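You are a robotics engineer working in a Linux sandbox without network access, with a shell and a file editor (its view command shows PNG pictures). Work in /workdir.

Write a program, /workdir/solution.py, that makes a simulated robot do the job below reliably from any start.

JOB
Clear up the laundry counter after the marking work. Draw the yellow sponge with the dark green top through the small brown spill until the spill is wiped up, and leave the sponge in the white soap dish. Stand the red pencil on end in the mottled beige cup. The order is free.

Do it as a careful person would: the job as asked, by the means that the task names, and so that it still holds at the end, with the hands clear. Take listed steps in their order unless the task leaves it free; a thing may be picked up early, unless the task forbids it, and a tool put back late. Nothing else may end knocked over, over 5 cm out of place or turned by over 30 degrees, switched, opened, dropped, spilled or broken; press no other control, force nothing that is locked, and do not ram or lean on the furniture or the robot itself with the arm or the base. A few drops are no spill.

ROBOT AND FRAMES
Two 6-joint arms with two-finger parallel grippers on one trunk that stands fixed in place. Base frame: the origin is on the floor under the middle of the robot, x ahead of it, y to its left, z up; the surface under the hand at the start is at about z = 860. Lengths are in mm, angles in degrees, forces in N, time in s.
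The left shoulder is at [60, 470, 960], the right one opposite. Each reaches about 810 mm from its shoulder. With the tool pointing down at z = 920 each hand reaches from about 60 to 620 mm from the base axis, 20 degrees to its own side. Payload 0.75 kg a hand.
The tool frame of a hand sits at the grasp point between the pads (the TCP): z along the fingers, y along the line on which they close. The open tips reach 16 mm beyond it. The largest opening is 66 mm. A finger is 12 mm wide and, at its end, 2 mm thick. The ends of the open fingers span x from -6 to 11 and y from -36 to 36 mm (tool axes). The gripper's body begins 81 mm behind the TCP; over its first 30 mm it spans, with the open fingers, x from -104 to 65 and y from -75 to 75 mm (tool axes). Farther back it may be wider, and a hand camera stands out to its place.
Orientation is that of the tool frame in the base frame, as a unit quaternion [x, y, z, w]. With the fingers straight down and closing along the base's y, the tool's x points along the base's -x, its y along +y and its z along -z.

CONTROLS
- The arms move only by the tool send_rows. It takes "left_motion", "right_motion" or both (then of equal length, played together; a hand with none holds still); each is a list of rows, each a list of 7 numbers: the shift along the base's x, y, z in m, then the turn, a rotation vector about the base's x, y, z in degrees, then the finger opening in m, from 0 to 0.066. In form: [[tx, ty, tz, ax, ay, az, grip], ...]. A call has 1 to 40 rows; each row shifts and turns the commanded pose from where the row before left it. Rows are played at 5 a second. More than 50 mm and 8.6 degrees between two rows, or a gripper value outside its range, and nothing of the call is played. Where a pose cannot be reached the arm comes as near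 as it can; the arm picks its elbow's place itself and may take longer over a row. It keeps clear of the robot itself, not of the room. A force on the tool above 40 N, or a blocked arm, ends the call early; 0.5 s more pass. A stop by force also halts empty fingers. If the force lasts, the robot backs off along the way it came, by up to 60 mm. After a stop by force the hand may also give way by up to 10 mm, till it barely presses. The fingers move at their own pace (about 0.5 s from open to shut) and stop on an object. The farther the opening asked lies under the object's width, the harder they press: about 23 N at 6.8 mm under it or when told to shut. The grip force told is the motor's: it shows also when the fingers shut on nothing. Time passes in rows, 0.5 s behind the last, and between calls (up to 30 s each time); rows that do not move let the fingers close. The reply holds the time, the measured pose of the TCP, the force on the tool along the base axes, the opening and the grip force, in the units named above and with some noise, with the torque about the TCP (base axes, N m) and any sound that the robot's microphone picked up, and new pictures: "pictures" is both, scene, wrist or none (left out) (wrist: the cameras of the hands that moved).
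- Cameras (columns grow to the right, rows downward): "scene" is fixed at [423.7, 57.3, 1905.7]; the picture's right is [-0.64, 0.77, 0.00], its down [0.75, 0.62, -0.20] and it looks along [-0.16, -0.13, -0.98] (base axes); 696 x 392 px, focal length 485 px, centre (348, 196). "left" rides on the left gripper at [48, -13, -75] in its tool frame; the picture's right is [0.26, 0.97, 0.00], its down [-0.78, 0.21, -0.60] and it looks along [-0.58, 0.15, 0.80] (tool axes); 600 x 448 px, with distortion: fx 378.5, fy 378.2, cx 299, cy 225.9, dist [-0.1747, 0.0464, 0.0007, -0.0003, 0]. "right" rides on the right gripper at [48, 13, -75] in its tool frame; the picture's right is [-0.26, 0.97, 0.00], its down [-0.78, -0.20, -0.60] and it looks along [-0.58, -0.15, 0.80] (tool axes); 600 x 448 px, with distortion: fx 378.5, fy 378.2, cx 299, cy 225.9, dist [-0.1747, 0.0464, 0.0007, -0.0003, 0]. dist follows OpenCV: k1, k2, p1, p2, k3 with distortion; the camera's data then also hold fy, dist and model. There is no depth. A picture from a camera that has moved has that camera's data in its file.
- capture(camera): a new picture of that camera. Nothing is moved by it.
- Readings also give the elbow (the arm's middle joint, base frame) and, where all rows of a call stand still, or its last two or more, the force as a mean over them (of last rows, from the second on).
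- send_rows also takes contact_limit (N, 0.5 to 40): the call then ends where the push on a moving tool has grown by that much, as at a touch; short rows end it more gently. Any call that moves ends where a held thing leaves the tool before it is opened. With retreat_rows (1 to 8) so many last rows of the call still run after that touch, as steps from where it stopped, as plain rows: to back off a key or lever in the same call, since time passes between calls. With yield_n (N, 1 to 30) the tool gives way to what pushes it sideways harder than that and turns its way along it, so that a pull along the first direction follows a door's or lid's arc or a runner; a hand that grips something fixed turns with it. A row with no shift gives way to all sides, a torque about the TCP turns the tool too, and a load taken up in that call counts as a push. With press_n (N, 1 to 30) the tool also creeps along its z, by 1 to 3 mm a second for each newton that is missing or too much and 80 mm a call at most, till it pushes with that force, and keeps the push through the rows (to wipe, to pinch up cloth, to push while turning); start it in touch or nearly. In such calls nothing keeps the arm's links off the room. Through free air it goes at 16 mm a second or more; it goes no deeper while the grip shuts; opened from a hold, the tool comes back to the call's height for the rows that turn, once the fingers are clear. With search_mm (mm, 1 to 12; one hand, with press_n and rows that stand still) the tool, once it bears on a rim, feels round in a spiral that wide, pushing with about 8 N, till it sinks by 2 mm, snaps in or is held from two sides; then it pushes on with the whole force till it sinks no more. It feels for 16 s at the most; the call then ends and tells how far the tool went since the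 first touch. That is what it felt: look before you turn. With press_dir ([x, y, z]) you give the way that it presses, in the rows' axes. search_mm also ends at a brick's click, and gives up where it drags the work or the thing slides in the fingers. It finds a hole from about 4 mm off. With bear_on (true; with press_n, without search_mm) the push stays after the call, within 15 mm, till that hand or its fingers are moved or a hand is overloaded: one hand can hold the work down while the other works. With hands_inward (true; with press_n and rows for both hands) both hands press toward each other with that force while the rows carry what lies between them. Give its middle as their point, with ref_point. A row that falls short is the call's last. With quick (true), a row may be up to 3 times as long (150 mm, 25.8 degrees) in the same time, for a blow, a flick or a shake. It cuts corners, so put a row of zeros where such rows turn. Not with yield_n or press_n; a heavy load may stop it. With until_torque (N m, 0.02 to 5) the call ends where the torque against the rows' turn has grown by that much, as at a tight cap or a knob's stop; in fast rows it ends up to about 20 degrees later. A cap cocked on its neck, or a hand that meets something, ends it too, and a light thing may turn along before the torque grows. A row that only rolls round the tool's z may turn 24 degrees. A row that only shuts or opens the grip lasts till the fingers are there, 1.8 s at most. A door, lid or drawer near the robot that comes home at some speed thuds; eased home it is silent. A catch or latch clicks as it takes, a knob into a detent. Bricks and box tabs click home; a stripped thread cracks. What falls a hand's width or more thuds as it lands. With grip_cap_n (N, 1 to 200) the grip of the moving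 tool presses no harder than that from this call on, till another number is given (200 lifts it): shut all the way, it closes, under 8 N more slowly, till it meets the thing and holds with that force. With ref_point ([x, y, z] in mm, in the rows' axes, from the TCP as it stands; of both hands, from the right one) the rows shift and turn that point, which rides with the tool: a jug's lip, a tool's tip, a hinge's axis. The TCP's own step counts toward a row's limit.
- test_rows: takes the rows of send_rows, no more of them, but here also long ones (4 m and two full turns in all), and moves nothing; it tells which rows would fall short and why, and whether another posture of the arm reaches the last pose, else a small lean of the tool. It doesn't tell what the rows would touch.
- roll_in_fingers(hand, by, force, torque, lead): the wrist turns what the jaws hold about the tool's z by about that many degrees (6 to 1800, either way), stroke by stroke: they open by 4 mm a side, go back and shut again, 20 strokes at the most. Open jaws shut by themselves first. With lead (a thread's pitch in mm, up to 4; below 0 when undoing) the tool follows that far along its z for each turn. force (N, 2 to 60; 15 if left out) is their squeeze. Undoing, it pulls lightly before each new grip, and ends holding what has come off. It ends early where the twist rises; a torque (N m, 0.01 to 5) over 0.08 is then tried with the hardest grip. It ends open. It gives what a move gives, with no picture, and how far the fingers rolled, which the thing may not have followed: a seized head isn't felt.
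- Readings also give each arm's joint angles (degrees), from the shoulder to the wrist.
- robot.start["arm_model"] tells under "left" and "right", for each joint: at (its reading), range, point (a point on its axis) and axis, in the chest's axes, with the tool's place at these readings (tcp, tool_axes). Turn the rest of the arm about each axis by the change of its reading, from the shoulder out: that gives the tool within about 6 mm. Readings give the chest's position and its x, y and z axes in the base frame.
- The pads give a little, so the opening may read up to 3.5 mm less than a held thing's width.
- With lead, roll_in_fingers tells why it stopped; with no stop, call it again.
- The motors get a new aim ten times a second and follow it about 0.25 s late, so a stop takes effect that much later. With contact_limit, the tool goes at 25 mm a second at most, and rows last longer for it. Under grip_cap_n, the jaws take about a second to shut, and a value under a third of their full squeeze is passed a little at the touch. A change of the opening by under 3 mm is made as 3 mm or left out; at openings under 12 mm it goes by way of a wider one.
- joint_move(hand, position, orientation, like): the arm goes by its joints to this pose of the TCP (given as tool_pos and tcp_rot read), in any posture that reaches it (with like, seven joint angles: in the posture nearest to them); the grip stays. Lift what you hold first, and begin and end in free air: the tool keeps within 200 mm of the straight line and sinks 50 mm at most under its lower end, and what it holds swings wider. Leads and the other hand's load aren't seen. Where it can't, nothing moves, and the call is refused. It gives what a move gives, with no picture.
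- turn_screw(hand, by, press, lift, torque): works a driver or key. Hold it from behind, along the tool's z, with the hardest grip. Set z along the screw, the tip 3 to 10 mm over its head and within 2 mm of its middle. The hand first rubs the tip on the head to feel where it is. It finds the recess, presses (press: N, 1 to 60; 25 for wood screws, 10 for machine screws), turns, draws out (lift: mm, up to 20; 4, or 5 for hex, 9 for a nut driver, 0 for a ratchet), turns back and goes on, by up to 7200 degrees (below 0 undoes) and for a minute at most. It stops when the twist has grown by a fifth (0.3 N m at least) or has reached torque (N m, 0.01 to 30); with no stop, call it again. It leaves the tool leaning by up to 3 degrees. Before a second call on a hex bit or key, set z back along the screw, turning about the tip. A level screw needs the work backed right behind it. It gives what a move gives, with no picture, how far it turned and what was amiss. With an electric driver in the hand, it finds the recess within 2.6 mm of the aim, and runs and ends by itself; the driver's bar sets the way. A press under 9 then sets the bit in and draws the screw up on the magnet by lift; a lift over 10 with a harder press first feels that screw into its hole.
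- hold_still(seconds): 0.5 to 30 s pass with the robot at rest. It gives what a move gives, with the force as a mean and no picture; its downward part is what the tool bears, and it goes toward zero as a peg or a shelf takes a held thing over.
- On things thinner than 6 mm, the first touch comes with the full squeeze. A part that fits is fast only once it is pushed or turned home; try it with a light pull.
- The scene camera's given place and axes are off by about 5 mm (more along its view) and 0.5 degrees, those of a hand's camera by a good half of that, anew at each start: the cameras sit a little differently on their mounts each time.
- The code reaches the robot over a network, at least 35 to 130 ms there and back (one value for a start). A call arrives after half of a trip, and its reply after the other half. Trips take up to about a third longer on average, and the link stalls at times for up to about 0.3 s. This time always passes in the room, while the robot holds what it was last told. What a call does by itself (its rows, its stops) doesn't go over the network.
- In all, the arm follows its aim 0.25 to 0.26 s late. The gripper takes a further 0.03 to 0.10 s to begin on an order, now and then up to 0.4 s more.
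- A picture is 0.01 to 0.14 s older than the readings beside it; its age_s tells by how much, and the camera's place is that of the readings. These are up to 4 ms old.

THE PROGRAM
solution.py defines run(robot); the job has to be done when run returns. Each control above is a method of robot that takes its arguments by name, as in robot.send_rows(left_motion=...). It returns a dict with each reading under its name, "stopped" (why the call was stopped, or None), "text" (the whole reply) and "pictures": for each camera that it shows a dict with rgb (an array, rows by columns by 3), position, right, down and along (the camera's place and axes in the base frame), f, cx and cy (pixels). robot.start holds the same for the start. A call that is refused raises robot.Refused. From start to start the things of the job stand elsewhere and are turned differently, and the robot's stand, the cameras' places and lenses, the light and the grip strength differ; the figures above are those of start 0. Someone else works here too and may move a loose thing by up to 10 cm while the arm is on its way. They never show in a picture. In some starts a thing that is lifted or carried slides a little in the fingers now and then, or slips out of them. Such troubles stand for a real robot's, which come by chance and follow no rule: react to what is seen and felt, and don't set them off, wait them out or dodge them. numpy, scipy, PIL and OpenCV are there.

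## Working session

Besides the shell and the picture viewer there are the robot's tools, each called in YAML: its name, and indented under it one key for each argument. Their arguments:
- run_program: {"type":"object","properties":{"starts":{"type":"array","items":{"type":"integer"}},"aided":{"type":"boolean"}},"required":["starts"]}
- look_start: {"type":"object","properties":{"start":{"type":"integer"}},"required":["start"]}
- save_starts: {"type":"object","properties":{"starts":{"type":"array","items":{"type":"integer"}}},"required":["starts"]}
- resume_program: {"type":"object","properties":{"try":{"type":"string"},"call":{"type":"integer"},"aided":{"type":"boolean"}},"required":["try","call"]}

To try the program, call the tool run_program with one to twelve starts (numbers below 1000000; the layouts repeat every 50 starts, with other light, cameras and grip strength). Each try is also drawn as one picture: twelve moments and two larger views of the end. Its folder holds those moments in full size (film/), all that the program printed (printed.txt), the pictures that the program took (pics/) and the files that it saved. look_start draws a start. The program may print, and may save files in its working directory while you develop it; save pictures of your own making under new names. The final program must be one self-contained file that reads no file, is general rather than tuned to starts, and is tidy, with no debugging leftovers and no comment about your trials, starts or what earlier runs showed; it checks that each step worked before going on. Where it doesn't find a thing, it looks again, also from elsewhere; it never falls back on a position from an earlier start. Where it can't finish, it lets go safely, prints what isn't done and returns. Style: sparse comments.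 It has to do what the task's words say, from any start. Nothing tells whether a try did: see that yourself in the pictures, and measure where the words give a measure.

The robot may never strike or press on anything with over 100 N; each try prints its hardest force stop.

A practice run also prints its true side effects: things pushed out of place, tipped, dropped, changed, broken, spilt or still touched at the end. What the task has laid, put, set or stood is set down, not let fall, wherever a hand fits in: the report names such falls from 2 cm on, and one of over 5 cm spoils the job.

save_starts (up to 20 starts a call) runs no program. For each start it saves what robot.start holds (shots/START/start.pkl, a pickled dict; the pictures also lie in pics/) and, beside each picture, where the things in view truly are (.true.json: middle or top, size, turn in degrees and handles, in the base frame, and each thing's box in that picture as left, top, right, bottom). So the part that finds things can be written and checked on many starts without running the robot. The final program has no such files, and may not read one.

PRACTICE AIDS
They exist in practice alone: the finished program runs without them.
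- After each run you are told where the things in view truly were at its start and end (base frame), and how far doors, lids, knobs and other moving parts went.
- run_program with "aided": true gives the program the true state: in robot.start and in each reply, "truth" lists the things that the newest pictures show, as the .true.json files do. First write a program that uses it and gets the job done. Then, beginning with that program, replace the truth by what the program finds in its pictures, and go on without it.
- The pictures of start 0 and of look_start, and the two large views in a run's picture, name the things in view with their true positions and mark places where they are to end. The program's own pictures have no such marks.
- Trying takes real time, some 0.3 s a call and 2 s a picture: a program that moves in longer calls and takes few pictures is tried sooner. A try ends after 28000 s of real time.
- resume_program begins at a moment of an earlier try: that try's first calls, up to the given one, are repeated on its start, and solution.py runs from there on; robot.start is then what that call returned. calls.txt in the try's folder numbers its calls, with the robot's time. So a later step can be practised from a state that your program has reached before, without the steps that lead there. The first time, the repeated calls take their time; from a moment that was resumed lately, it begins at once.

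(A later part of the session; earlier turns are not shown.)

```bash
cd /workdir && cat src/f_counter.py
```

```text
FINDERS = {"sponge": find_sponge, "dish": find_dish, "pencil": find_pencil, "cup": find_cup}
SOLIDS = {"sponge": (SPONGE, SPONGE_TOP), "dish": (DISH, DISH_TOP), "cup": ((CUP_RADIUS,) * 3, CUP_TOP),
          "pencil": ((PENCIL_HALF, PENCIL_RADIUS, 0.0), TABLE + 2 * PENCIL_RADIUS)}
CLUTTER_TOP = TABLE + 130


def distance_from(mask):
    """Signed distance in mm."""
    if not mask.any():
        return np.full(mask.shape, 999.0)
    return CELL * (ndimage.distance_transform_edt(~mask) - ndimage.distance_transform_edt(mask))


class Counter:
    """What lies where, and how the hands get about between it."""

    def __init__(self, robot):
        self.robot, readings = robot, dict(robot.start)
        self.left, self.right = (Hand(robot, side, readings) for side in ("left", "right"))
        self.things, self.view, self.spill = {}, None, None
        self.glimpsed = np.zeros((3, *GRID.shape[:2]), bool)  # the ground as the hands saw it
        self.clutter = self.walls = self.covered = distance_from(self.glimpsed[0])
        self.front = CORNER[0]

    def home(self, hand):
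        """Out of the scene camera's way; over the counter with a load."""
        x, z = (self.front + 110, 1030) if hand.load else (hand.shoulder[0] + 170, 1130)
        return np.array([x, hand.shoulder[1], z]), attitude(0)

    def get_ready(self):
        glimpses = []
        for hand in (self.left, self.right):
            views, (pos, rot) = [hand.look()], self.home(hand)
            for stop in ((hand.pos + pos) / 2 + [40, 0, 0], pos):
                hand.go(stop, rot)
                views.append(hand.look())
            hand.calibrate(views)
            glimpses += views
        self.survey()
        self.glimpsed = np.any([self.ground(view, 25) for view in glimpses], 0)

    def picture(self):
        view = View(self.robot.capture(camera="scene")["pictures"]["scene"])
        self.left.hide(view)
        self.right.hide(view)
        return view

    def survey(self):
        """Note the things of the job and all else that stands on the counter."""
        for hand in (self.right, self.left):
            if np.linalg.norm(hand.pos - self.home(hand)[0]) > 20:
                self.park(hand)
        self.view = self.picture()
        self.things = {name: finder(self.view, region()) for name, finder in FINDERS.items()}
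        if not self.left.load and not self.right.load:
            self.map_clutter(self.view)

    def ground(self, view, margin):
        """Maps of what a view shows, where that is neither wood nor the job's things, and where it is not flat either."""
        tone = view.tone
        wood, seen = from_above(view, wooden(tone), TABLE)
        flat = np.maximum(brown(tone), ramp(tone[..., 0], -0.2, -0.4) * ramp(tone[..., 1], -0.1, 0.1))
        other = seen - wood
        for name, thing in self.things.items():
            if thing:
                shape, top = SOLIDS[name]
                for z in (TABLE, top):
                    spots = view.pos[:2] + (GRID - view.pos[:2]) * (view.pos[2] - z) / (view.pos[2] - TABLE)
                    other[box_distance(thing.local(spots), shape) < margin] = 0
        return np.array([seen, other, other - from_above(view, flat, TABLE)[0]]) > 0.5

    def map_clutter(self, view):
        """At the back, what is unseen or runs off the map counts as a wall; all other things as lower."""
        maps = self.ground(view, 8)
        seen, covered, raised = np.where(maps[0], maps, self.glimpsed)
        self.front = GRID[np.argmax((maps[0] & ~covered)[:, np.abs(GRID[0, :, 1]) < 330].mean(1) > 0.55), 0, 0]
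        raised = ndimage.binary_opening(raised & (GRID[..., 0] > self.front + 20), iterations=6)
        back = GRID[..., 0] > self.front + 250
        unseen = ndimage.binary_opening(~seen, iterations=6) & back
        walls = ndimage.binary_propagation(unseen | raised & back & (np.abs(GRID[..., 1]) > 470),
                                           mask=(unseen | raised) & back)
        self.covered = distance_from(ndimage.binary_opening(covered | ~seen, iterations=3))
        self.clutter, self.walls = distance_from(raised), distance_from(walls)

    def search(self, finder):
        """Look once more from above, and then along the counter with the free hands."""
        found = finder(self.picture(), region())
        for hand in (self.right, self.left):
            if found is None and not hand.load:
                for y in (350, 210, 70):
                    pos = np.array([self.front - 10, np.copysign(y, hand.shoulder[1]), 1060])
                    self.travel(hand, *hand.above(pos, attitude(0, 4), 0))
                    found = finder(hand.look(), region())
                    if found is not None:
                        break
                self.park(hand)
        return found

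    def find(self, name):
        self.things[name] = self.things[name] or self.search(FINDERS[name])
        if not self.things[name]:
            raise Trouble(f"the {name} is nowhere to be seen")
        return self.things[name]

    def shift_all(self, shift):
        """Take up the scene camera's error, which is much the same all over the counter."""
        if np.linalg.norm(shift) < 25:
            for thing in filter(None, self.things.values()):
                thing.xy = thing.xy + shift

    def gap(self, points, skip=()):
        """The least distance of points from the things on the counter."""
        cells = cells_of(points)
        gaps = [self.walls[cells], np.maximum(self.clutter[cells], points[:, 2] - CLUTTER_TOP)]
        for name, thing in self.things.items():
            if thing and name not in skip:
                shape, top = SOLIDS[name]
                gaps.append(np.maximum(box_distance(thing.local(points), shape), points[:, 2] - top))
        return float(np.min(gaps))

    def travel(self, hand, pos, rot, skip=()):
        """Take a hand to a pose by the lowest way that is clear."""
        def room(pose):
            points = hull(*pose, hand.grip, hand.load)
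            return min(self.gap(points, skip), points[:, 2].min() - TABLE)

        goal = hand.posture(pos, rot)
        if goal is None:
            raise Trouble("a place is out of reach")
        enough, ways = min(25, room((hand.pos, hand.rot)) - 3, room((pos, rot)) - 3), []
        for rise in (0, 30, 60, 100, 150):
            z = min(hand.pos[2], pos[2]) + rise
            stops = [hand.lean_to_reach(at(p, z), r, at(p, z)) for p, r in ((hand.pos, hand.rot), (pos, rot)) if p[2] < z]
            way = hand.sweep([hand.posture(*stop[1]) for stop in stops if stop] + [goal])
            ways.append((min(map(room, way)), way))
            if ways[-1][0] >= enough:
                break
        if hand.play(max(ways, key=first)[1]):
            raise Trouble("the arm was stopped on its way")

    def park(self, hand):
        hand.grip = hand.grip if hand.load else OPEN
        self.travel(hand, *self.home(hand))

    def withdraw(self, hand):
        """Take an empty hand up from whatever it is near."""
        if hand.pos[2] < CUP_TOP + 50:
            hand.go(*hand.above(hand.pos, hand.rot, 45), step=10)
        hand.set_grip(OPEN)

    def vantage(self, hand, points, pos, rot, margin):
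        """Look from the nearest place behind or above a pose from which the hand's camera shows all points."""
        (yaw, pitch), best = yaw_pitch(rot), (np.inf, None)
        for rise, steeper in itertools.product((0, 25, 50, 90), (0, 14)):
            steep = turn((max(0, pitch - 34) + steeper) * toward(yaw + 90)) @ rot
            for back in range(5, 260, 15):
                found = hand.lean_to_reach(pos + rise * UP - back * toward(yaw), steep, points.mean(0))
                if found and hand.sees(points, *found[1], margin):
                    gap = min(self.gap(hull(*found[1], OPEN)), found[1][0][2] - pos[2] + 25)
                    cost = np.hypot(rise, back) + 3 * found[0] + 5 * steeper + 6 * max(0, 25 - gap)
                    best = min(best, (cost, found[1]), key=first)
                    break
        if best[1] is None:
            raise Trouble("there is no place to look from")
        self.travel(hand, *best[1])
        return hand.look()

    def poke(self, hand, spot, way, distance, skip):
        """Push with the nearly shut fingertips against an upright face at spot."""
        opening, best = 14.0, (np.inf, None)
        for swing in range(-90, 91, 30):
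            for pitch in (30, 10):
                rot = attitude(hand.outward(spot) + swing, pitch)
                found = hand.lean_to_reach(spot + distance * way - TIP * rot[:, 2], rot, spot + distance * way, 32)
                if found:
                    rot = found[1][1]
                    points = fingers(opening) @ rot.T
                    points = points[points[:, 2] < points[:, 2].min() + 26]
                    tips = points[:8]
                    flare = (points @ way).max() - (tips @ way).max()
                    lead = tips.mean(0) + way * ((points @ way).max() - tips.mean(0) @ way)
                    pos = spot - at(lead, tips[:, 2].min())
                    gap = min(self.gap(hull(pos + k * way, rot, opening), skip) for k in (-8, distance))
                    cost = 2 * flare + np.ptp(tips[:, 2]) + 0.2 * found[0] + 2 * max(0, 15 - gap) + 0.03 * abs(swing)
                    best = min(best, (cost, (pos, rot)), key=first)
        if best[1] is None:
            raise Trouble("a place is out of reach")
        pos, rot = best[1]
        hand.grip = opening
        self.travel(hand, *hand.above(pos - 10 * way, rot, 35))
        hand.settle(*hand.above(pos - 10 * way, rot, 0), tolerance=2.5, tries=3)
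        hand.go(*hand.above(pos + distance * way, rot, 0), step=4)
        hand.play(hand.line([hand.above(pos - 6 * way, rot, rise) for rise in (3, 40)], 12))
        hand.set_grip(OPEN)
```

```bash
cd /workdir && cat src/g_sponge.py
```

```text
DISH_FLOOR, DISH_INSIDE = TABLE + 4, np.array([51.0, 36.0])
SPONGE_HEIGHT = SPONGE_TOP - TABLE
SPONGE_BODY = block((-48, 48), (-33, 33), (-SPONGE_HEIGHT, 0))
SPONGE_CORNERS = np.array([[48.0, 33, 0], [-48, 33, 0], [-48, -33, 0], [48, -33, 0]])
PUSH = 12.0
FIRM, LIGHT = (16.0, 44.0), (13.0, 52.0)  # how far the fingertips go under the sponge's top, and their opening
PITCHES = (48, 40, 32, 24)


def grip_on(pitch, depth):
    """The middle of the sponge's top and its axes, in the tool's frame."""
    rot = attitude(0, pitch)
    return FINGERTIP + rot.T @ [0, 0, depth], rot.T


def turned_from(usual, yaw):
    """What it costs to turn the hand from a heading at which it has looked: its errors turn with it."""
    return 0.0 if usual is None else 0.2 * abs(wrap(yaw - usual))


def pitch_costs(depth, plan):
    return {pitch: min(plan(grip_on(pitch, depth))[0], 300) + 0.1 * abs(pitch - 30) for pitch in PITCHES}


class Sponge:
    """Takes, carries and sets down the sponge with the right hand."""

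    def __init__(self, counter):
        self.counter, self.hand = counter, counter.right
        self.held = self.taken_from = self.level = None

    def glance(self, name, height, rot, margin):
        """Fit the sponge or the dish in one picture, and level the hand by it."""
        (shape, top), guess = SOLIDS[name], self.counter.things[name]
        view = self.counter.vantage(self.hand, outline_of(guess, shape, (top, top - 12)), at(guess.xy, height), rot, margin)
        sighting = (fit_sponge if name == "sponge" else fit_dish)(view, guess)
        if not sighting or abs(sighting.centre[2] - top) > 28 or np.linalg.norm(sighting.tilt) > 24:
            raise Trouble(f"the {name} is not where it was")
        self.counter.things[name] = self.hand.adopt(sighting, top)
        return self.counter.things[name]

    def sight(self, name, pose):
        """Look from above, and then from near the pose in which the hand will work; the thing and the first look."""
        hand = self.hand
        yaw = yaw_pitch(pose(self.counter.find(name), None)[1])[0]
        far = self.glance(name, TABLE + 115, attitude(yaw, 12), 50)
        overview = far, (hand.pos, hand.rot), (hand.tilt, hand.lift)
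        near = self.glance(name, TABLE + 68, pose(far, yaw)[1], 22)
        if np.linalg.norm(near.xy - far.xy) > 16 or abs(wrap(near.yaw - far.yaw, 180)) > 10:
            raise Trouble(f"the {name} has been moved")
        return near, overview

    def entry(self, sponge, yaw, pitch, side, depth):
        """The fingers open no wider than the sponge: one goes down first and pushes it, then the other follows."""
        stages = [(9, -14, 18), (9, 9, 18), (4, 9, 18), (0, 9, 18), (-4, 9, 18)]
        stages += [(-4 - (PUSH - 4) * k, 9 + 3 * k, 18 * (1 - k)) for k in np.linspace(0, 1, 9)[1:]]
        stages += [(-PUSH, deeper, 0) for deeper in np.arange(depth, 12, -4)[::-1]]
        poses = []
        for out, deep, roll in stages:
            rot = turn(-side * roll * toward(yaw)) @ attitude(yaw, pitch)
            place = at(sponge.xy, SPONGE_TOP - deep) + side * (OPEN / 2 + out) * toward(yaw + 90)
            poses.append((place - rot @ (FINGERTIP + [0, side * OPEN / 2, 0]), rot))
        return poses

    def entry_cost(self, sponge, poses):
        poses = [poses[k] for k in (0, 1, 4, -1)]
        if not all(self.hand.reaches(*pose, extra=18) for pose in poses):
            return np.inf
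        pos, rot = poses[-1]
        yaw, pushed = yaw_pitch(rot)[0], pos + rot @ FINGERTIP
        body = at(pushed, SPONGE_TOP) + SPONGE_BODY @ turn([0, 0, yaw]).T
        gap = min(self.counter.gap(np.vstack([hull(*pose, OPEN), body]), ("sponge",)) for pose in poses)
        stretch = max(self.hand.stretch(*pose) for pose in poses)
        return (2 * max(0, 20 - gap) + 0.5 * max(0, self.counter.front + 50 - pushed[0]) + 2 * max(0, stretch - 565)
                + 0.1 * abs(wrap(yaw - self.hand.outward(sponge.xy))))

    def best_entry(self, sponge, depth, costs, usual=None):
        options = [(costs[pitch] + turned_from(usual, yaw), self.entry(sponge, yaw, pitch, side, depth))
                   for pitch in PITCHES for yaw in (sponge.yaw, sponge.yaw + 180) for side in (1, -1)]
        cost, poses = min(((cost + self.entry_cost(sponge, poses), poses) for cost, poses in options), key=first)
        if not np.isfinite(cost):
            raise Trouble("the sponge is out of reach")
        return poses

    def take(self, depth, squeeze, costs, level=None):
        """Pick the sponge up; costs tells for each pitch of the fingers how badly it suits the work to come."""
        hand = self.hand
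        if self.held:
            raise Trouble("the sponge is still in the hand")
        sponge = self.sight("sponge", lambda guess, yaw: self.best_entry(guess, depth, costs, yaw)[-1])[0]
        poses = self.best_entry(sponge, depth, costs, yaw_pitch(hand.rot)[0])
        self.counter.travel(hand, *poses[0], ("sponge",))
        hand.settle(*poses[0], tolerance=2)
        hand.go(*poses[1], step=10)
        hand.settle(*poses[1], tolerance=2)
        hand.play(poses[2:])
        hand.settle(*poses[-1], tries=2)
        hand.set_grip(squeeze, 3)
        top, (yaw, pitch) = at(poses[-1][0] + poses[-1][1] @ FINGERTIP, SPONGE_TOP), yaw_pitch(hand.rot)
        self.hold((top - hand.pos) @ hand.rot * [1, 0, 1], attitude(0, pitch).T)
        self.taken_from, self.level = Thing(top, yaw), level or (hand.tilt, hand.lift)
        self.counter.things["sponge"] = None
        hand.go(*hand.above(hand.pos, hand.rot, 28))
        self.measure()
        return sponge

    def hold(self, centre, rot):
        self.held = centre, rot
        self.hand.load = [centre + SPONGE_BODY @ rot.T]

    def measure(self):
        """Check that the sponge is still held, and note how it sits."""
        hand = self.hand
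        seen = fit_held(hand.look(), hand.pos + hand.rot @ self.held[0], hand.rot @ self.held[1])
        if not hand.holds:
            raise Trouble("the sponge left the fingers")
        if seen:
            self.hold((seen.centre - hand.pos) @ hand.rot, hand.rot.T @ seen.rot)

    def sole_at(self, held, xy, z, yaw, most):
        """The lean, and the pose that puts the held sponge's lowest edge at height z; or None."""
        rot = turn([0, 0, yaw]) @ held[1].T
        found = self.hand.lean_to_reach(at(xy, z + SPONGE_HEIGHT) - rot @ held[0], rot, at(xy, z), most)
        if not found:
            return None
        lean, (pos, rot) = found
        lowest = (pos + (held[0] + SPONGE_BODY @ held[1].T) @ rot.T)[:, 2].min()
        pos = pos + (z - lowest) * UP
        return (lean, (pos, rot)) if (pos + BODY @ rot.T)[:, 2].min() > TABLE + 12 else None

    def let_go(self):
        """Open and rise; the sponge fills the whole opening, so see that it stays behind."""
        hand, (centre, spin) = self.hand, self.held
        pos, rot = hand.pos, hand.rot
        self.counter.things["sponge"] = Thing(pos + rot @ centre, yaw_pitch(rot)[0])
        self.held, hand.load = None, []
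        for _ in range(4):
            hand.set_grip(OPEN, 3)
            hand.play(hand.line([hand.above(pos, rot, rise) for rise in (20, 48)], 5))
            if not self.clings(hand.look(), pos + rot @ centre, rot @ spin):
                return
            hand.go(pos, rot, step=8)
            hand.set_grip(LIGHT[1], 3)
        raise Trouble("the sponge clings to the fingers")

    def clings(self, view, centre, rot):
        """Whether green shows between the fingertips that is not the sponge lying where it was let go."""
        lying = fit_held(view, centre, rot, (8, 8, 5, 3, 3, 5))
        if lying and lying.score > 0.75 and np.linalg.norm(lying.centre - centre) < 14:
            return False
        between = self.hand.pos + (FINGERTIP + np.linspace(-15, 15, 15)[:, None] * [0, 1, 0]) @ self.hand.rot.T
        return sample(greenish(view.tone), view.project(between + 10 * UP)[None]).mean() > 0.6

    def resting_pose(self):
        """The pose for setting the sponge on bare wood within easy reach, near where it lay."""
        counter, hand, place, spots, options = self.counter, self.hand, self.taken_from, [], []
        for shift in itertools.product(range(-140, 141, 20), repeat=2):
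            for yaw in (place.yaw, hand.outward(place.xy + shift)):
                spot = Thing(place.xy + shift, yaw)
                points = outline_of(spot, SPONGE, [TABLE])
                gap = min(counter.gap(points), counter.covered[cells_of(points)].min())
                if counter.spill is not None:
                    gap = min(gap, box_distance(spot.local(counter.spill), SPONGE).min())
                spots.append((0.1 * np.hypot(*shift) + 0.04 * abs(wrap(yaw - place.yaw)) + max(0, 25 - gap), spot))
        for cost, spot in sorted(spots, key=first)[:40]:
            found = self.sole_at(self.held, spot.xy, TABLE, spot.yaw, 12)
            if found:
                lean, pose = found
                gap = counter.gap(hull(*pose, OPEN))
                options.append((cost + 2 * lean + 2 * max(0, 20 - gap) + 0.3 * max(0, hand.stretch(*pose) - 530), pose))
        if not options:
            raise Trouble("the sponge cannot be set down")
        return min(options, key=first)[1]

    def put_back(self):
        hand = self.hand
        hand.tilt, hand.lift = self.level
        pose = self.resting_pose()
        self.counter.travel(hand, *hand.above(*pose, 28))
        hand.go(*pose, step=8)
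        hand.settle(*pose, tolerance=2.5, tries=2)
        self.let_go()

    def recover(self):
        if self.held and self.hand.holds:
            self.put_back()
        else:
            self.held, self.hand.load = None, []
            self.hand.set_grip(OPEN)
            self.counter.withdraw(self.hand)


class SpongeChore:
    def __init__(self, sponge):
        self.sponge, self.counter, self.hand = sponge, sponge.counter, sponge.hand

    def recover(self):
        self.sponge.recover()

    give_up = recover


class Wiping(SpongeChore):
    task = "wiping up the spill"
    press, wet = 11.0, None

    def done(self):
        counter = self.counter
        if counter.spill is not None:
            self.wet = residue(counter.view, counter.spill)
            return not len(self.wet)
        counter.spill = find_spill(counter.view, region())
        if counter.spill is None:
            counter.spill = counter.search(find_spill)
        if counter.spill is None:
            raise Trouble("the spill is nowhere to be seen")
        self.wet = counter.spill
        return False

    def strokes(self, spill, held, aside=0.0):
        """The cost, and the poses at both ends of a stroke across the spill with the sponge flat on the counter."""
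        best, hand = (np.inf, None), self.hand
        body = [held[0] + SPONGE_BODY @ held[1].T]
        for swing in (0, 15, -15, 30, -30, 45, -45):
            yaw = hand.outward(spill.mean(0)) + swing
            local = Thing(spill.mean(0), yaw).local(spill)
            low, high = local.min(0), local.max(0)
            middle = at(spill.mean(0), TABLE) + toward(yaw) * ((low[0] + high[0]) / 2 + aside)
            cost, ends = 0.1 * abs(swing), []
            for side, edge in ((-1, low[1]), (1, high[1])):
                choices = []
                for beyond in (36, 25, 12, 0, -12):
                    found = self.sponge.sole_at(held, middle + toward(yaw + 90) * (edge + side * beyond), TABLE, yaw, 16)
                    if found:
                        gap = self.counter.gap(hull(*found[1], FIRM[1], body), ("sponge",))
                        price = 0.012 * (36 - beyond) ** 2 + 2 * max(0, 14 - gap) + 2 * found[0]
                        choices.append((price + 0.2 * max(0, hand.stretch(*found[1]) - 555), found[1]))
                price, pose = min(choices, key=first, default=(np.inf, None))
                cost, ends = cost + price, ends + [pose]
            best = min(best, (cost, ends), key=first)
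        return best

    def run(self):
        sponge, hand, spill = self.sponge, self.hand, self.wet
        listed = self.counter.find("sponge")
        seen = sponge.take(*FIRM, pitch_costs(FIRM[0], lambda held: self.strokes(spill, held)))
        if np.linalg.norm(seen.xy - listed.xy) < 25:
            spill = spill + seen.xy - listed.xy
        for aside in (-7, 7):
            ends = self.strokes(spill, sponge.held, aside)[1]
            if not ends:
                raise Trouble("the spill is out of reach")
            start, end = ends
            self.counter.travel(hand, *hand.above(*start, 25))
            hand.settle(*hand.above(*start, 10), tolerance=2.5, tries=3)
            low = [(pos - self.press * UP, rot) for pos, rot in (start, end, start)]
            if hand.play(hand.line(low + [hand.above(*start, 28)], 12)):
                hand.go(*hand.above(hand.pos, hand.rot, 30))
                self.press -= 4
            sponge.measure()
        self.press = min(self.press + 2, 15)
        sponge.put_back()


class Stowing(SpongeChore):
    task = "leaving the sponge in the soap dish"
    seated, dish, level = False, None, None

    def done(self):
        sponge = self.counter.things["sponge"]
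        self.seated = self.seated and bool(sponge) and rim_shows(self.counter.view, sponge)
        return self.seated

    def pose(self, dish, held, usual=None):
        """The cost and the pose for setting the held sponge into the dish, with a heading near usual if given."""
        best = (np.inf, None)
        for yaw in (dish.yaw, dish.yaw + 180):
            found = self.sponge.sole_at(held, dish.xy, DISH_FLOOR + 2, yaw, 32)
            if found:
                lean, (pos, rot) = found
                pos = pos - 0.1 * lean * toward(self.hand.outward(dish.xy))
                gap = self.counter.gap(hull(pos, rot, OPEN), ("sponge", "dish"))
                cost = lean + 2 * max(0, 20 - gap) + 0.03 * abs(wrap(yaw - self.hand.outward(dish.xy)))
                best = min(best, (cost + turned_from(usual, yaw), (pos, rot)), key=first)
        return best

    def reachable(self, *arguments):
        pose = self.pose(*arguments)[1]
        if not pose:
            raise Trouble("the dish is out of reach")
        return pose

    def uncover(self):
        """Take the sponge off a dish that it has missed."""
        things, sponge = self.counter.things, self.sponge
        dish = things["dish"] or self.dish
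        if box_distance(dish.local(outline_of(self.counter.find("sponge"), SPONGE, [TABLE])), DISH).min() < -3:
            things["dish"] = dish
            sponge.take(*FIRM, pitch_costs(FIRM[0], lambda held: [0]), self.level)
            sponge.put_back()
            self.counter.survey()

    def run(self):
        sponge, hand = self.sponge, self.hand
        if self.dish:
            self.uncover()
        costs = pitch_costs(LIGHT[0], lambda held: self.pose(self.counter.find("dish"), held))
        likely = grip_on(min(costs, key=costs.get), LIGHT[0])
        dish, overview = sponge.sight("dish", lambda guess, yaw: self.reachable(guess, likely, yaw))
        self.dish, self.level, yaw = dish, (hand.tilt, hand.lift), yaw_pitch(hand.rot)[0]
        sponge.take(*LIGHT, pitch_costs(LIGHT[0], lambda held: self.pose(dish, held, yaw)))
        hand.tilt, hand.lift = self.level
        self.counter.travel(hand, *hand.above(*self.reachable(dish, sponge.held, yaw), 30))
        sponge.measure()
        pose = self.reachable(dish, sponge.held, yaw)
        hand.settle(*hand.above(*pose, 15), tolerance=1.2)
        hand.go(*pose, step=5)
        hand.settle(*pose, tries=2)
        sponge.let_go()
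        self.seat(*overview)
        self.seated = True

    def seat(self, dish, post, level):
        """From where the empty dish was seen, see that the sponge lies flat in it; push it off the rim if not."""
        self.hand.tilt, self.hand.lift = level
        for _ in range(6):
            self.counter.travel(self.hand, *post)
            seen = fit_sponge(self.hand.look(), dish, SPONGE_TOP + 8, 10.0)
            if not seen or np.linalg.norm(seen.xy - dish.xy) > 40:
                break
            self.counter.things["sponge"] = seen
            tops = seen.centre + SPONGE_CORNERS @ seen.rot.T
            if tops[:, 2].max() < DISH_FLOOR + SPONGE_HEIGHT + 6.5:
                return
            self.nudge(dish, tops - SPONGE_HEIGHT * seen.rot[:, 2])
        raise Trouble("the sponge does not lie in the dish")

    def nudge(self, dish, corners):
        sides = []
        for k in range(4):
            out = toward(dish.yaw + 90 * k)
            pair = corners[np.argsort(corners @ out)[2:]]
            over = (pair - at(dish.xy, 0)) @ out - DISH_INSIDE[k % 2]
            sides.append(((pair[:, 2] + 0.6 * np.clip(over, -4, 12)).mean(), k, out, pair, over))
        _, _, out, pair, over = max(sides)
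        spot = pair.mean(0) + np.clip((over[0] - over[1]) / 12, -0.3, 0.3) * (pair[0] - pair[1])
        self.counter.poke(self.hand, at(spot, DISH_TOP + 9), -out, max(over.max(), 0) + 8, ("sponge", "dish"))
```

```bash
cd /workdir && cat src/h_pencil.py src/w_run.py exp/dbg.py exp/full.py lib.py w3.py w4.py w9.py m.py mz.py k2.py ev.py; ls; ls runs 2>/dev/null | tail -30
```

```text
PINCH, GRIP_AT = 30.0, 40.0  # the opening round the pencil, and how far from its middle it is held
HANG = PENCIL_HALF + GRIP_AT
HOVER, BOTTOM = 32.0, CUP_FLOOR + 2 - CUP_TOP  # heights of its lower end over the cup's rim
PAD = np.array([3.0, 0.0, TIP - PENCIL_RADIUS])


class Standing:
    """The left hand takes the pencil near one end and swings it upright; the right one watches it go in."""
    task = "standing the pencil in the cup"

    def __init__(self, counter):
        self.counter, self.hand, self.watcher = counter, counter.left, counter.right
        self.held = self.taken_from = None
        self.stood = False

    def grasp(self, pencil):
        """The best pose with the fingertips on the counter and the pencil's long end under the camera."""
        hand, options = self.hand, []
        for yaw in (pencil.yaw, pencil.yaw + 180):
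            spot = at(pencil.xy, TABLE + PENCIL_RADIUS) + GRIP_AT * toward(yaw)
            for pitch in (0, -15):
                for roll in (0, 12, -12):
                    rot = turn(roll * toward(yaw)) @ attitude(yaw, pitch)
                    found = hand.lean_to_reach(spot + 10 * UP - rot @ PAD, rot, spot, 32)
                    if found:
                        rot = found[1][1]
                        pos = spot - rot @ PAD
                        pos[2] += TABLE - (pos + fingers(2 * PENCIL_RADIUS) @ rot.T)[:, 2].min()
                        gap = self.counter.gap(hull(pos, rot, PINCH), ("pencil",))
                        cost = (2 * max(0, 20 - gap) + 60 * abs(rot[2, 1]) + 0.3 * abs(yaw_pitch(rot)[1] + 5)
                                + max(0, self.counter.front + 20 - spot[0]) + 0.04 * abs(wrap(yaw - hand.outward(spot)))
                                + 0.04 * abs(wrap(yaw - yaw_pitch(hand.rot)[0])))
                        options.append((cost, (pos, rot)))
        if not options:
            raise Trouble("the pencil is out of reach")
        return min(options, key=first)[1]

    def sight(self):
        hand, guess = self.hand, self.counter.find("pencil")
        pos, rot = self.grasp(guess)
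        points = outline_of(guess, (PENCIL_HALF, 15.0, 0.0), (TABLE,))
        view = self.counter.vantage(hand, points, at(guess.xy, TABLE + 110), attitude(yaw_pitch(rot)[0], 0), 30)
        pencil = find_pencil(view, region(guess.xy, 60))
        if not pencil:
            raise Trouble("the pencil is not where it was")
        self.counter.shift_all(pencil.xy - guess.xy)
        self.counter.things["pencil"] = pencil
        pos, rot = self.grasp(pencil)
        self.counter.travel(hand, *hand.above(pos, rot, 38), ("pencil",))
        pencil = fit_pencil(hand.look(), pencil, yaw_pitch(rot)[0])
        if not pencil:
            raise Trouble("the pencil is not where it was")
        self.counter.things["pencil"] = pencil
        return pencil

    def touch_down(self, pos, rot):
        """Aim a little under the counter; the soft joints make a light touch of that."""
        hand = self.hand
        hand.settle(*hand.above(pos, rot, 20), tolerance=2.5, tries=3)
        for beyond in (8, 14, 20, 26):
            hand.go(pos - beyond * UP, rot, step=6)
            short = hand.pos[2] - pos[2] + beyond
            if short > 10:
                hand.rest(rise=short - 8)
            if short > 4:
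                return
        raise Trouble("the fingers did not reach the counter")

    def take(self):
        hand = self.hand
        self.taken_from = self.grasp(self.sight())
        hand.grip = PINCH
        self.touch_down(*self.taken_from)
        hand.set_grip(0, 3)
        if not (hand.holds and 6 < hand.width < 12):
            raise Trouble("the fingers missed the pencil")
        self.hold(-toward(yaw_pitch(hand.rot)[0]))
        self.counter.things["pencil"] = None
        hand.go(*hand.above(hand.pos, hand.rot, 25), step=10)

    def hold(self, way):
        """Note the way in which the long end points from the fingers."""
        self.held = way @ self.hand.rot
        self.hand.load = [PAD + np.linspace(HANG - 2 * PENCIL_HALF, HANG, 14)[:, None] * self.held]

    def let_go(self):
        self.held, self.hand.load = None, []
        self.hand.set_grip(PINCH, 4)

    def put_back(self):
        hand, (pos, rot) = self.hand, self.taken_from
        way = rot @ self.held
        rot = turn(np.degrees(np.arcsin(-way[2])) * toward(heading(way) - 90)) @ rot
        self.counter.travel(hand, *hand.above(pos, rot, 30))
        hand.go(pos - 3 * UP, rot, step=6)
        self.let_go()

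    def upright(self, rim, yaw, slant, heights):
        """Poses with the pencil's end at heights over the rim, on a slanting line through the middle of the cup."""
        rot = attitude(yaw, 90 - slant - np.degrees(np.arctan2(self.held[2], self.held[0])))
        way = rot @ self.held
        return [(rim - 40 * UP + way * ((z + 40) / way[2] - HANG) - rot @ PAD, rot) for z in heights]

    def approach(self, rim):
        """The heading and slant with which the pencil goes into the cup."""
        hand, options = self.hand, []
        for swing, slant in itertools.product(range(-80, 81, 10), (0, 6, 12, 18)):
            yaw = hand.outward(rim) + swing
            poses = self.upright(rim, yaw, slant, (HOVER + 15, 0, BOTTOM))
            postures = [hand.posture(*pose) for pose in poses]
            if min(map(hand.kin.margin, postures)) > 8 and all(hand.reaches(*pose) for pose in poses):
                points = hull(*poses[-1], PINCH)
                gap = min(self.counter.gap(points, ("cup",)), points[:, 2].min() - TABLE)
                bend, twist = min(joints[4] for joints in postures), max(abs(joints[3]) for joints in postures)
                cost = (0.5 * slant + max(0, yaw_pitch(poses[0][1])[1] - 86) + 2 * max(0, 35 - gap) + max(0, 35 - bend)
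                        + 0.1 * (abs(swing) + twist) + 0.3 * max(0, 90 - wrap(self.watcher.outward(rim) - yaw)))
                options.append((cost, yaw, slant))
        if not options:
            raise Trouble("the cup is out of reach")
        return min(options)[1:]

    def posts(self, cup):
        """Two poses from which the watching hand sees the cup and the pencil over it."""
        watcher, busy = self.watcher, hull(self.hand.pos, self.hand.rot, PINCH)
        busy, aim, options = np.vstack([busy, busy - 100 * UP]), at(cup.xy, CUP_TOP + 25), []
        for swing in range(-40, 41, 10):
            yaw = watcher.outward(cup.xy) + swing
            for distance, pitch in itertools.product(range(300, 560, 20), (22, 30, 38)):
                rot = attitude(yaw, pitch)
                pos = aim - distance * rot @ watcher.eye_rot[:, 2] - rot @ watcher.eye_pos
                if watcher.reaches(pos, rot):
                    points = hull(pos, rot, OPEN)
                    apart = np.linalg.norm(points[::3, None] - busy[::3], axis=2).min()
                    if apart > 70 and self.counter.gap(points) > 30:
                        hidden = max(0, 65 - abs(wrap(yaw - yaw_pitch(self.hand.rot)[0])))
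                        options.append((distance + 2 * pitch + 10 * hidden + 0.3 * abs(swing), swing, (pos, rot)))
                        break
        pairs = [(a[0] + b[0], [a[2], b[2]]) for a in options for b in options if b[1] - a[1] >= 30]
        if not pairs:
            raise Trouble("there is no place to look from")
        return min(pairs, key=first)[1]

    def watch(self, post):
        """The watching hand's view from a post, and the cup in it."""
        self.counter.travel(self.watcher, *post)
        view, guess = self.watcher.look(), self.counter.things["cup"]
        cup = fit_cup(view, guess)
        if not cup or np.linalg.norm(cup.xy - guess.xy) > 45:
            raise Trouble("the cup is not where it was")
        return view, cup

    def line_up(self):
        """Bring the pencil over the cup; the way in, and the cup as the watching hand sees it."""
        hand, counter, cup = self.hand, self.counter, self.counter.find("cup")
        rim = at(cup.xy, CUP_TOP)
        yaw, slant = self.approach(rim)
        counter.travel(hand, *self.upright(rim, yaw, slant, [HOVER])[0])
        posts = self.posts(cup)
        for _ in range(4):
            sights = [self.watch(post) for post in posts]
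            seen = hanging_pencil([seen_from_cup(*sight) for sight in sights])
            if not hand.holds:
                raise Trouble("the pencil left the fingers")
            if seen:
                end, way = seen
                self.hold(way)
                rim = hand.pos + hand.rot @ PAD + HANG * way - end
                over, *way_in = self.upright(rim, yaw, slant, (HOVER, 12, BOTTOM))
                near = np.linalg.norm((over[0] - hand.pos)[:2]) < 24 and np.linalg.norm(turn_of(over[1] @ hand.rot.T)) < 9
                hand.play(hand.line([(hand.pos + max(0, 15 - end[2]) * UP, hand.rot), over], 12))
                if near:
                    return way_in, sights[-1][1]
        raise Trouble("the pencil could not be lined up with the cup")

    def run(self):
        hand = self.hand
        if not hand.load:
            self.take()
        (mouth, bottom), cup = self.line_up()
        hand.settle(*mouth, tolerance=2.5, tries=3)
        if hand.go(*bottom, step=7) or not pencil_in_cup(self.watcher.look(), cup):
            hand.go(*hand.above(*mouth, 25), step=12)
            raise Trouble("the pencil did not go into the cup")
        hand.settle(*bottom, tolerance=2.5, tries=2)
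        self.let_go()
        hand.go(*hand.above(hand.pos - 55 * toward(yaw_pitch(hand.rot)[0]), hand.rot, 25), step=10)
        self.stood = pencil_in_cup(self.watcher.look(), cup)

    def done(self):
        pencil, cup = self.counter.things["pencil"], self.counter.find("cup")
        if self.hand.load or pencil and (not self.taken_from or np.linalg.norm(pencil.xy - cup.xy) > 80):
            self.stood = False
        elif not self.stood:
            self.stood = pencil_in_cup(*self.watch(self.posts(cup)[1]))
            self.counter.park(self.watcher)
        return self.stood

    def recover(self):
        if not (self.hand.load and self.hand.holds):
            self.let_go()
            self.counter.withdraw(self.hand)

    def give_up(self):
        if self.hand.load and self.hand.holds:
            self.put_back()
        self.recover()


def attempt(step, *arguments):
    """The step's result, or None where it ran into trouble."""
    try:
        return step(*arguments) or False
    except Trouble as trouble:
        print(f"Trouble: {trouble}.")


def see_to(chore, tries=6):
    """Work at a chore till a fresh look at the counter shows it done; else put down what is held."""
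    for left in range(tries, -1, -1):
        done = None if attempt(chore.counter.survey) is None else attempt(chore.done)
        if done:
            return True
        if left and done is not None and attempt(chore.run) is None:
            attempt(chore.recover)
    attempt(chore.give_up)
    attempt(chore.counter.survey)
    return False


def run(robot):
    counter = Counter(robot)
    attempt(counter.get_ready)
    sponge = Sponge(counter)
    stowing = Stowing(sponge)
    done = {chore.task: see_to(chore) for chore in (Wiping(sponge), stowing, Standing(counter))}
    done[stowing.task] = done[stowing.task] and see_to(stowing)
    for task in done:
        print(f"{'Done' if done[task] else 'Not done'}: {task}.")


import pickle, traceback
np.set_printoptions(precision=1,suppress=True,linewidth=200)
LOG=[]; OUT=[]
def note(*a): OUT.append(' '.join(map(str,a)))
def keep(tag,v,**extra):
    v.__dict__.update(extra); LOG.append((tag,v))
def truth(rd,name): return [t for t in rd.get('truth',[]) if t['name']==name]
class Spy:
    def __init__(s,r): s.r=r; s.start=r.start; s.Refused=r.Refused; s.calls=[]
    def __getattr__(s,n):
        f=getattr(s.r,n)
        def g(**k):
            o=f(**k); s.calls.append((n,k,{a:b for a,b in o.items() if a!='pictures'}))
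            odd=[(a,o[a]) for a in o if 'reach' in a or 'clear' in a or 'short' in a]
            if odd or o.get('stopped'): (note if 'left the tool' in str(o.get('stopped')) else print)('   !!',len(s.calls),str(odd)[:150],str(o.get('stopped'))[:110])
            return o
        return g
    def save(s):
        pickle.dump(({a:b for a,b in s.start.items() if a!='pictures'},s.calls),open('calls.pkl','wb'))
        pickle.dump([(t,{k:x for k,x in v.__dict__.items() if k!='tone'}) for t,v in LOG],open('log.pkl','wb'))
        open('notes.txt','w').write('\n'.join(OUT)+'\n')
_print=print
def print(*a):
    if not str(a[0]).startswith('Done'): _print(*a)
def caller(): return '/'.join(f.name for f in traceback.extract_stack()[-5:-2])
_look=Hand.look
def _l(self):
    v=_look(self); keep(caller(),v,truth=self.readings.get('truth'),tool=(self.pos,self.rot),eye=(self.eye_pos,self.eye_rot),side=self.side)
    note(len(LOG)-1,'call',len(self.robot.calls),LOG[-1][0],self.side,self.pos,np.round(yaw_pitch(self.rot)),self.width,self.read('gripper_force')); return v
Hand.look=_l
_picture=Counter.picture
def _p(self):
    v=_picture(self); keep('scene',v); note(len(LOG)-1,'call',len(self.robot.calls),'scene'); return v
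Counter.picture=_p
def _wrap(name):
    f=globals()[name]
    def g(*a,**k):
        r=f(*a,**k)
        if name=='fit_held' and r: note('     held shift',(r.centre-a[1])@a[2],turn_of(a[2].T@r.rot),round(r.score,2))
        else: note('    ',name,r and {k:np.round(x,2) for k,x in r.__dict__.items() if k not in('rot','xy' if hasattr(r,'centre') else '')})
        return r
    globals()[name]=g
for _n in [n for n in list(globals()) if n.startswith('fit_') and n!='fit_outline']: _wrap(_n)
_play=Hand.play
def _pl(self,poses,**k):
    C=_C[0] if _C else None
    if C is not None:
        pts=[hull(*p,self.grip,self.load) for p in poses]
        w=min(C.walls[cells_of(p)].min() for p in pts); c=min(np.maximum(C.clutter[cells_of(p)],p[:,2]-CLUTTER_TOP).min() for p in pts)
        if min(w,c)<8: note('   ROOM',caller(),self.side,'walls %.0f clutter %.0f'%(w,c))
    return _play(self,poses,**k)
Hand.play=_pl
_C=[]
_init=Counter.__init__
def _i(self,r): _init(self,r); _C.append(self)
Counter.__init__=_i


_run=run
def run(robot):
    robot=Spy(robot)
    try: _run(robot)
    finally:
        robot.save(); print('calls',len(robot.calls))
def _trace(cls,name):
    f=getattr(cls,name)
    def g(self,*a,**k):
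        note('>>',cls.__name__,name,'call',len(self.counter.robot.calls) if hasattr(self,'counter') else len(self.robot.calls))
        if name in('nudge','search'): print('  *',name)
        r=f(self,*a,**k)
        if name=='done': note('   done ->',r)
        return r
    setattr(cls,name,g)
for _c,_ns in ((Wiping,'run done'),(Stowing,'run done seat nudge'),(Standing,'run done take line_up put_back recover'),(Sponge,'take let_go put_back recover'),(Counter,'search')):
    for _n in _ns.split(): _trace(_c,_n)
_attempt=attempt
def attempt(step,*a):
    def g(*a):
        try: return step(*a)
        except Trouble as t: note('TROUBLE',t); raise
    return _attempt(g,*a)
import glob,pickle,json,sys
exec(''.join(open(f).read() for f in sorted(glob.glob('/workdir/src/[a-w]_*.py'))))
from montage import montage
np.set_printoptions(precision=1,suppress=True,linewidth=200)
def loadpic(path):
    d=json.load(open(path.replace('.png','.json'))); d['rgb']=cv2.imread(path)[...,::-1].copy(); return d
def views(run):
    out=[]
    for tag,d in pickle.load(open(sorted(glob.glob(f'/workdir/runs/{run}*/log.pkl'))[0],'rb')):
        v=View.__new__(View); v.__dict__.update(d); v.tone=tones(v.rgb); v.tag=tag; out.append(v)
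    return out
from lib import *
import os,re
def dish_views():
    out=[]
    for r in sorted(glob.glob('runs/02[2-9]*'))+sorted(glob.glob('runs/03*')):
        if not os.path.exists(r+'/notes.txt'): continue
        L=open(r+'/notes.txt').read().split('\n'); log=None
        for i,l in enumerate(L):
            if 'fit_dish' in l:
                log=log or pickle.load(open(r+'/log.pkl','rb'))
                k=int(L[i-1].split()[0]); v=View.__new__(View); v.__dict__.update(log[k][1]); v.tone=tones(v.rgb)
                out.append((r[5:],k,v))
    return out
if __name__=='__main__':
    ims=[];L=[]
    for r,k,v in dish_views():
        if r in('023_start1','023_start25','023_start7','023_start0'):
            im=v.rgb[...,::-1].copy()
            for u in v.dbg: cv2.circle(im,tuple(np.int32(np.clip(u,-999,2000)*16)),14,(255,0,255),-1,16,4)
            ims.append(im); L.append(f'{r} {k}')
    montage(ims[2:14],'tmp/m.png',3,1,L[2:14])
from w3 import *
from tr import *
import time
prev=None
for r,k,v in dish_views():
    T=load(int(r.split('start')[1])%50)[1]['soap dish']
    g=prev[2] if prev and prev[:2]==(r,k-1) and prev[2] else Thing(T['centre'],T['yaw'])
    t=time.time(); f=fit_dish(v,g)
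    print(r,k,np.round(yaw_pitch(v.tool[1])),f and (f.centre,round(f.yaw%180,1),f.tilt,round(f.score,2)),'%.1fs'%(time.time()-t))
    prev=r,k,f and Thing(v.tool[0]+turn(-f.tilt)@(f.centre-v.tool[0]),f.yaw)
from lib import *
F=[]
for r,k,d,c,R,gxy,gyaw in pickle.load(open('tmp/dishfits.pkl','rb')):
    v=View.__new__(View); v.__dict__.update(d); v.blue=np.float32(v.tone[...,2]-v.tone[...,1]); F.append([r,k,v,c,R])
P0,N0=box_rim(DISH); N3=np.c_[N0,np.zeros(len(N0))]; corner=(np.abs(N0).max(1)<0.99)
def model(s,cam):
    # s: corner bulge, far depth, near depth, near inset, foot inset, foot depth
    d=((cam[:2]-P0)*N0).sum(1)/cam[2]; near=d>0.2; far=d<0.0
    P=np.c_[P0+N0*(corner*s[0]*np.abs(N0[:,0]*N0[:,1])*2)[:,None],np.zeros(len(P0))]
    return np.vstack([(P-s[1]*UP)[far],(P-s[2]*UP-s[3]*N3)[near],(P-s[5]*UP-s[4]*N3)[near]]),np.vstack([N3[far],N3[near],N3[near]]),np.r_[np.zeros(far.sum()),np.ones(near.sum()),2*np.ones(near.sum())]
s=np.array([0,0,1,0,0,14.5]); X=np.zeros((len(F),6))
for it,reach in enumerate((6,5,4,4,3,3,3)):
    E=[]
    for (r,k,v,c,R),x in zip(F,X):
        cam=(v.pos-c)@R; P,N,cl=model(s,cam); pr=lambda P:v.project(c+x[:3]+P@(turn(x[3:])@R).T)
        uv=pr(P); n=pr(P+0.5*N)-uv; n/=np.linalg.norm(n,axis=1,keepdims=True)
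        o,st=edge_offsets(v.blue,v.free,uv,n,reach); E.append((cam,uv+n*o[:,None],n,np.minimum(st,0.6)*(st>0.09),cl))
    def res(i,s,x):
        r,k,v,c,R=F[i]; cam,e,n,w,cl=E[i]
        return ((v.project(c+x[:3]+model(s,cam)[0]@(turn(x[3:])@R).T)-e)*n).sum(1)
    def rob(i,s,x): m=res(i,s,x); return E[i][3]*m/(1+m**2)**0.35
    # Schur-style Gauss-Newton
    for _ in range(4):
        A=np.diag([.1,20,.1,.1,.1,20.]); b=A@(np.array([0,0,1,0,0,15.5])-s); blocks=[]
        for i in range(len(F)):
            r0=rob(i,s,X[i]); Js=np.array([(rob(i,s+1e-3*e,X[i])-r0)/1e-3 for e in np.eye(6)]).T; Jx=np.array([(rob(i,s,X[i]+1e-3*e)-r0)/1e-3 for e in np.eye(6)]).T
            H=np.linalg.inv(Jx.T@Jx+1e-2*np.eye(6)); A+=Js.T@Js-Js.T@Jx@H@Jx.T@Js; b+=-Js.T@r0+Js.T@Jx@H@Jx.T@r0; blocks.append((H,Jx,Js,r0))
        ds=0.6*np.linalg.solve(A,b); s=s+ds
        for i,(H,Jx,Js,r0) in enumerate(blocks): X[i]+=-0.6*H@Jx.T@(r0+Js@ds/0.6)
    m=np.concatenate([res(i,s,X[i]) for i in range(len(F))]); w=np.concatenate([e[3] for e in E]); cl=np.concatenate([e[4] for e in E])
    print(reach,s.round(2).tolist(),[(round(np.median(np.abs(m[(w>0)&(cl==c)])),2),round((w[cl==c]>0).mean(),2)) for c in range(3)])
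for (r,k,v,c,R),x in zip(F,X):
    a=Sighting(c,R); b=Sighting(c+x[:3],turn(x[3:])@R); print(r,k,a.tilt[:2],'->',b.tilt[:2],x[:3])
from lib import *
ims=[];L=[]
for a in sys.argv[3:]:
    run,_,sel=a.partition(':'); log=pickle.load(open(sorted(glob.glob(f'runs/{run}*/log.pkl'))[0],'rb'))
    for k in (eval(sel) if sel else range(len(log))):
        tag,d=log[k]; im=d['rgb'][...,::-1].copy()
        for u in d.get('dbg',[]): cv2.circle(im,tuple(np.int32(np.clip(u,-999,2000)*16)),24,(255,0,255),-1,16,4)
        ims.append(im); L.append(f'{run[-7:]} {k} {tag}')
montage(ims,'tmp/m.png',int(sys.argv[1]),float(sys.argv[2]),L)
"""crops round the fitted outline: mz.py cols zoom RUN:[idx].."""
from lib import *
ims=[];L=[]; z=float(sys.argv[2])
for a in sys.argv[3:]:
    run,_,sel=a.partition(':'); log=pickle.load(open(sorted(glob.glob(f'runs/{run}*/log.pkl'))[0],'rb'))
    for k in eval(sel):
        tag,d=log[k]; c=np.int32(np.clip((d['dbg'].max(0)+d['dbg'].min(0))/2,[130,130],[470,318]))-130
        im=cv2.resize(d['rgb'][c[1]:c[1]+260,c[0]:c[0]+260,::-1],None,fx=z,fy=z,interpolation=cv2.INTER_CUBIC)
        for u in d['dbg']: cv2.circle(im,tuple(np.int32(np.clip(((u-c)+0.5)*z-0.5,-999,2000)*16)),20,(255,0,255),-1,16,4)
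        ims.append(im); L.append(f'{run[-7:]} {k}')
montage(ims,'tmp/m.png',int(sys.argv[1]),1,L)
from lib import *
st,calls=pickle.load(open(f'runs/{sys.argv[1]}/calls.pkl','rb')); side=sys.argv[4] if len(sys.argv)>4 else 'right'
sh=np.array([60,-470 if side=='right' else 470,960])
for i,(n,k,r) in list(enumerate(calls,1))[int(sys.argv[2]):int(sys.argv[3])]:
    if side+'_tool_pos' not in r: continue
    R=Rotation.from_quat(r[side+'_tcp_rot']).as_matrix(); p=np.array(r[side+'_tool_pos'])
    print(i,len(k.get(side+'_motion',[])),p.round(),'w%.0f'%np.linalg.norm(p-200*R[:,2]-sh),np.array(r[side+'_joint angles'])[[0,1,3,4,5,6]].round(),'tip%.0f'%(p+R@[8,0,16])[2],np.array(r[side+'_ft_force']).round(),(r['stopped'] or '')[8:20])
"""summary of runs: troubles, rooms, last lines"""
import sys,glob,re
for r in sorted(glob.glob(f'runs/{sys.argv[1]}*')):
    L=open(r+'/notes.txt').read().split('\n')
    print('==',r)
    for i,l in enumerate(L):
        if 'ROOM' in l or 'TROUBLE' in l or 'None' in l and 'fit_held' not in l or 'nudge' in l: print('  ',i,l[:150])
        if 'seat' in l and 'right' in l: print('  ',i,re.sub(r'np.float64|array','',L[i+1])[:150])
__pycache__
a1.py
a10.py
a2.py
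a3.py
a4.py
a5.py
a6.py
a7.py
a8.py
a9.py
b1.py
b2.py
build.sh
c1.py
c2.py
d1.py
ev.py
exp
f1.py
f2.py
f3.py
g1.py
h1.py
h2.py
k.py
k2.py
kin.py
lib.py
m.py
montage.py
mz.py
o1.py
p1.py
p2.py
pics
plot.py
pnp.py
q1.py
q2.py
runs
s1.py
s2.py
s3.py
s4.py
s5.py
shots
solution.py
src
start0
t1.py
t2.py
tmp
tr.py
u1.py
u2.py
u3.py
u4.py
v.py
w1.py
w2.py
w3.py
w4.py
w5.py
w6.py
w7.py
w8.py
w9.py
019_start19
019_start20
019_start3
020_start17
020_start2
020_start20
020_start5
021_start24
021_start9
022_start0
022_start24
022_start7
023_start0
023_start1
023_start16
023_start25
023_start29
023_start37
023_start4
023_start7
024_start1
024_start10
024_start11
024_start13
024_start14
024_start15
024_start25
024_start35
024_start6
024_start8
```

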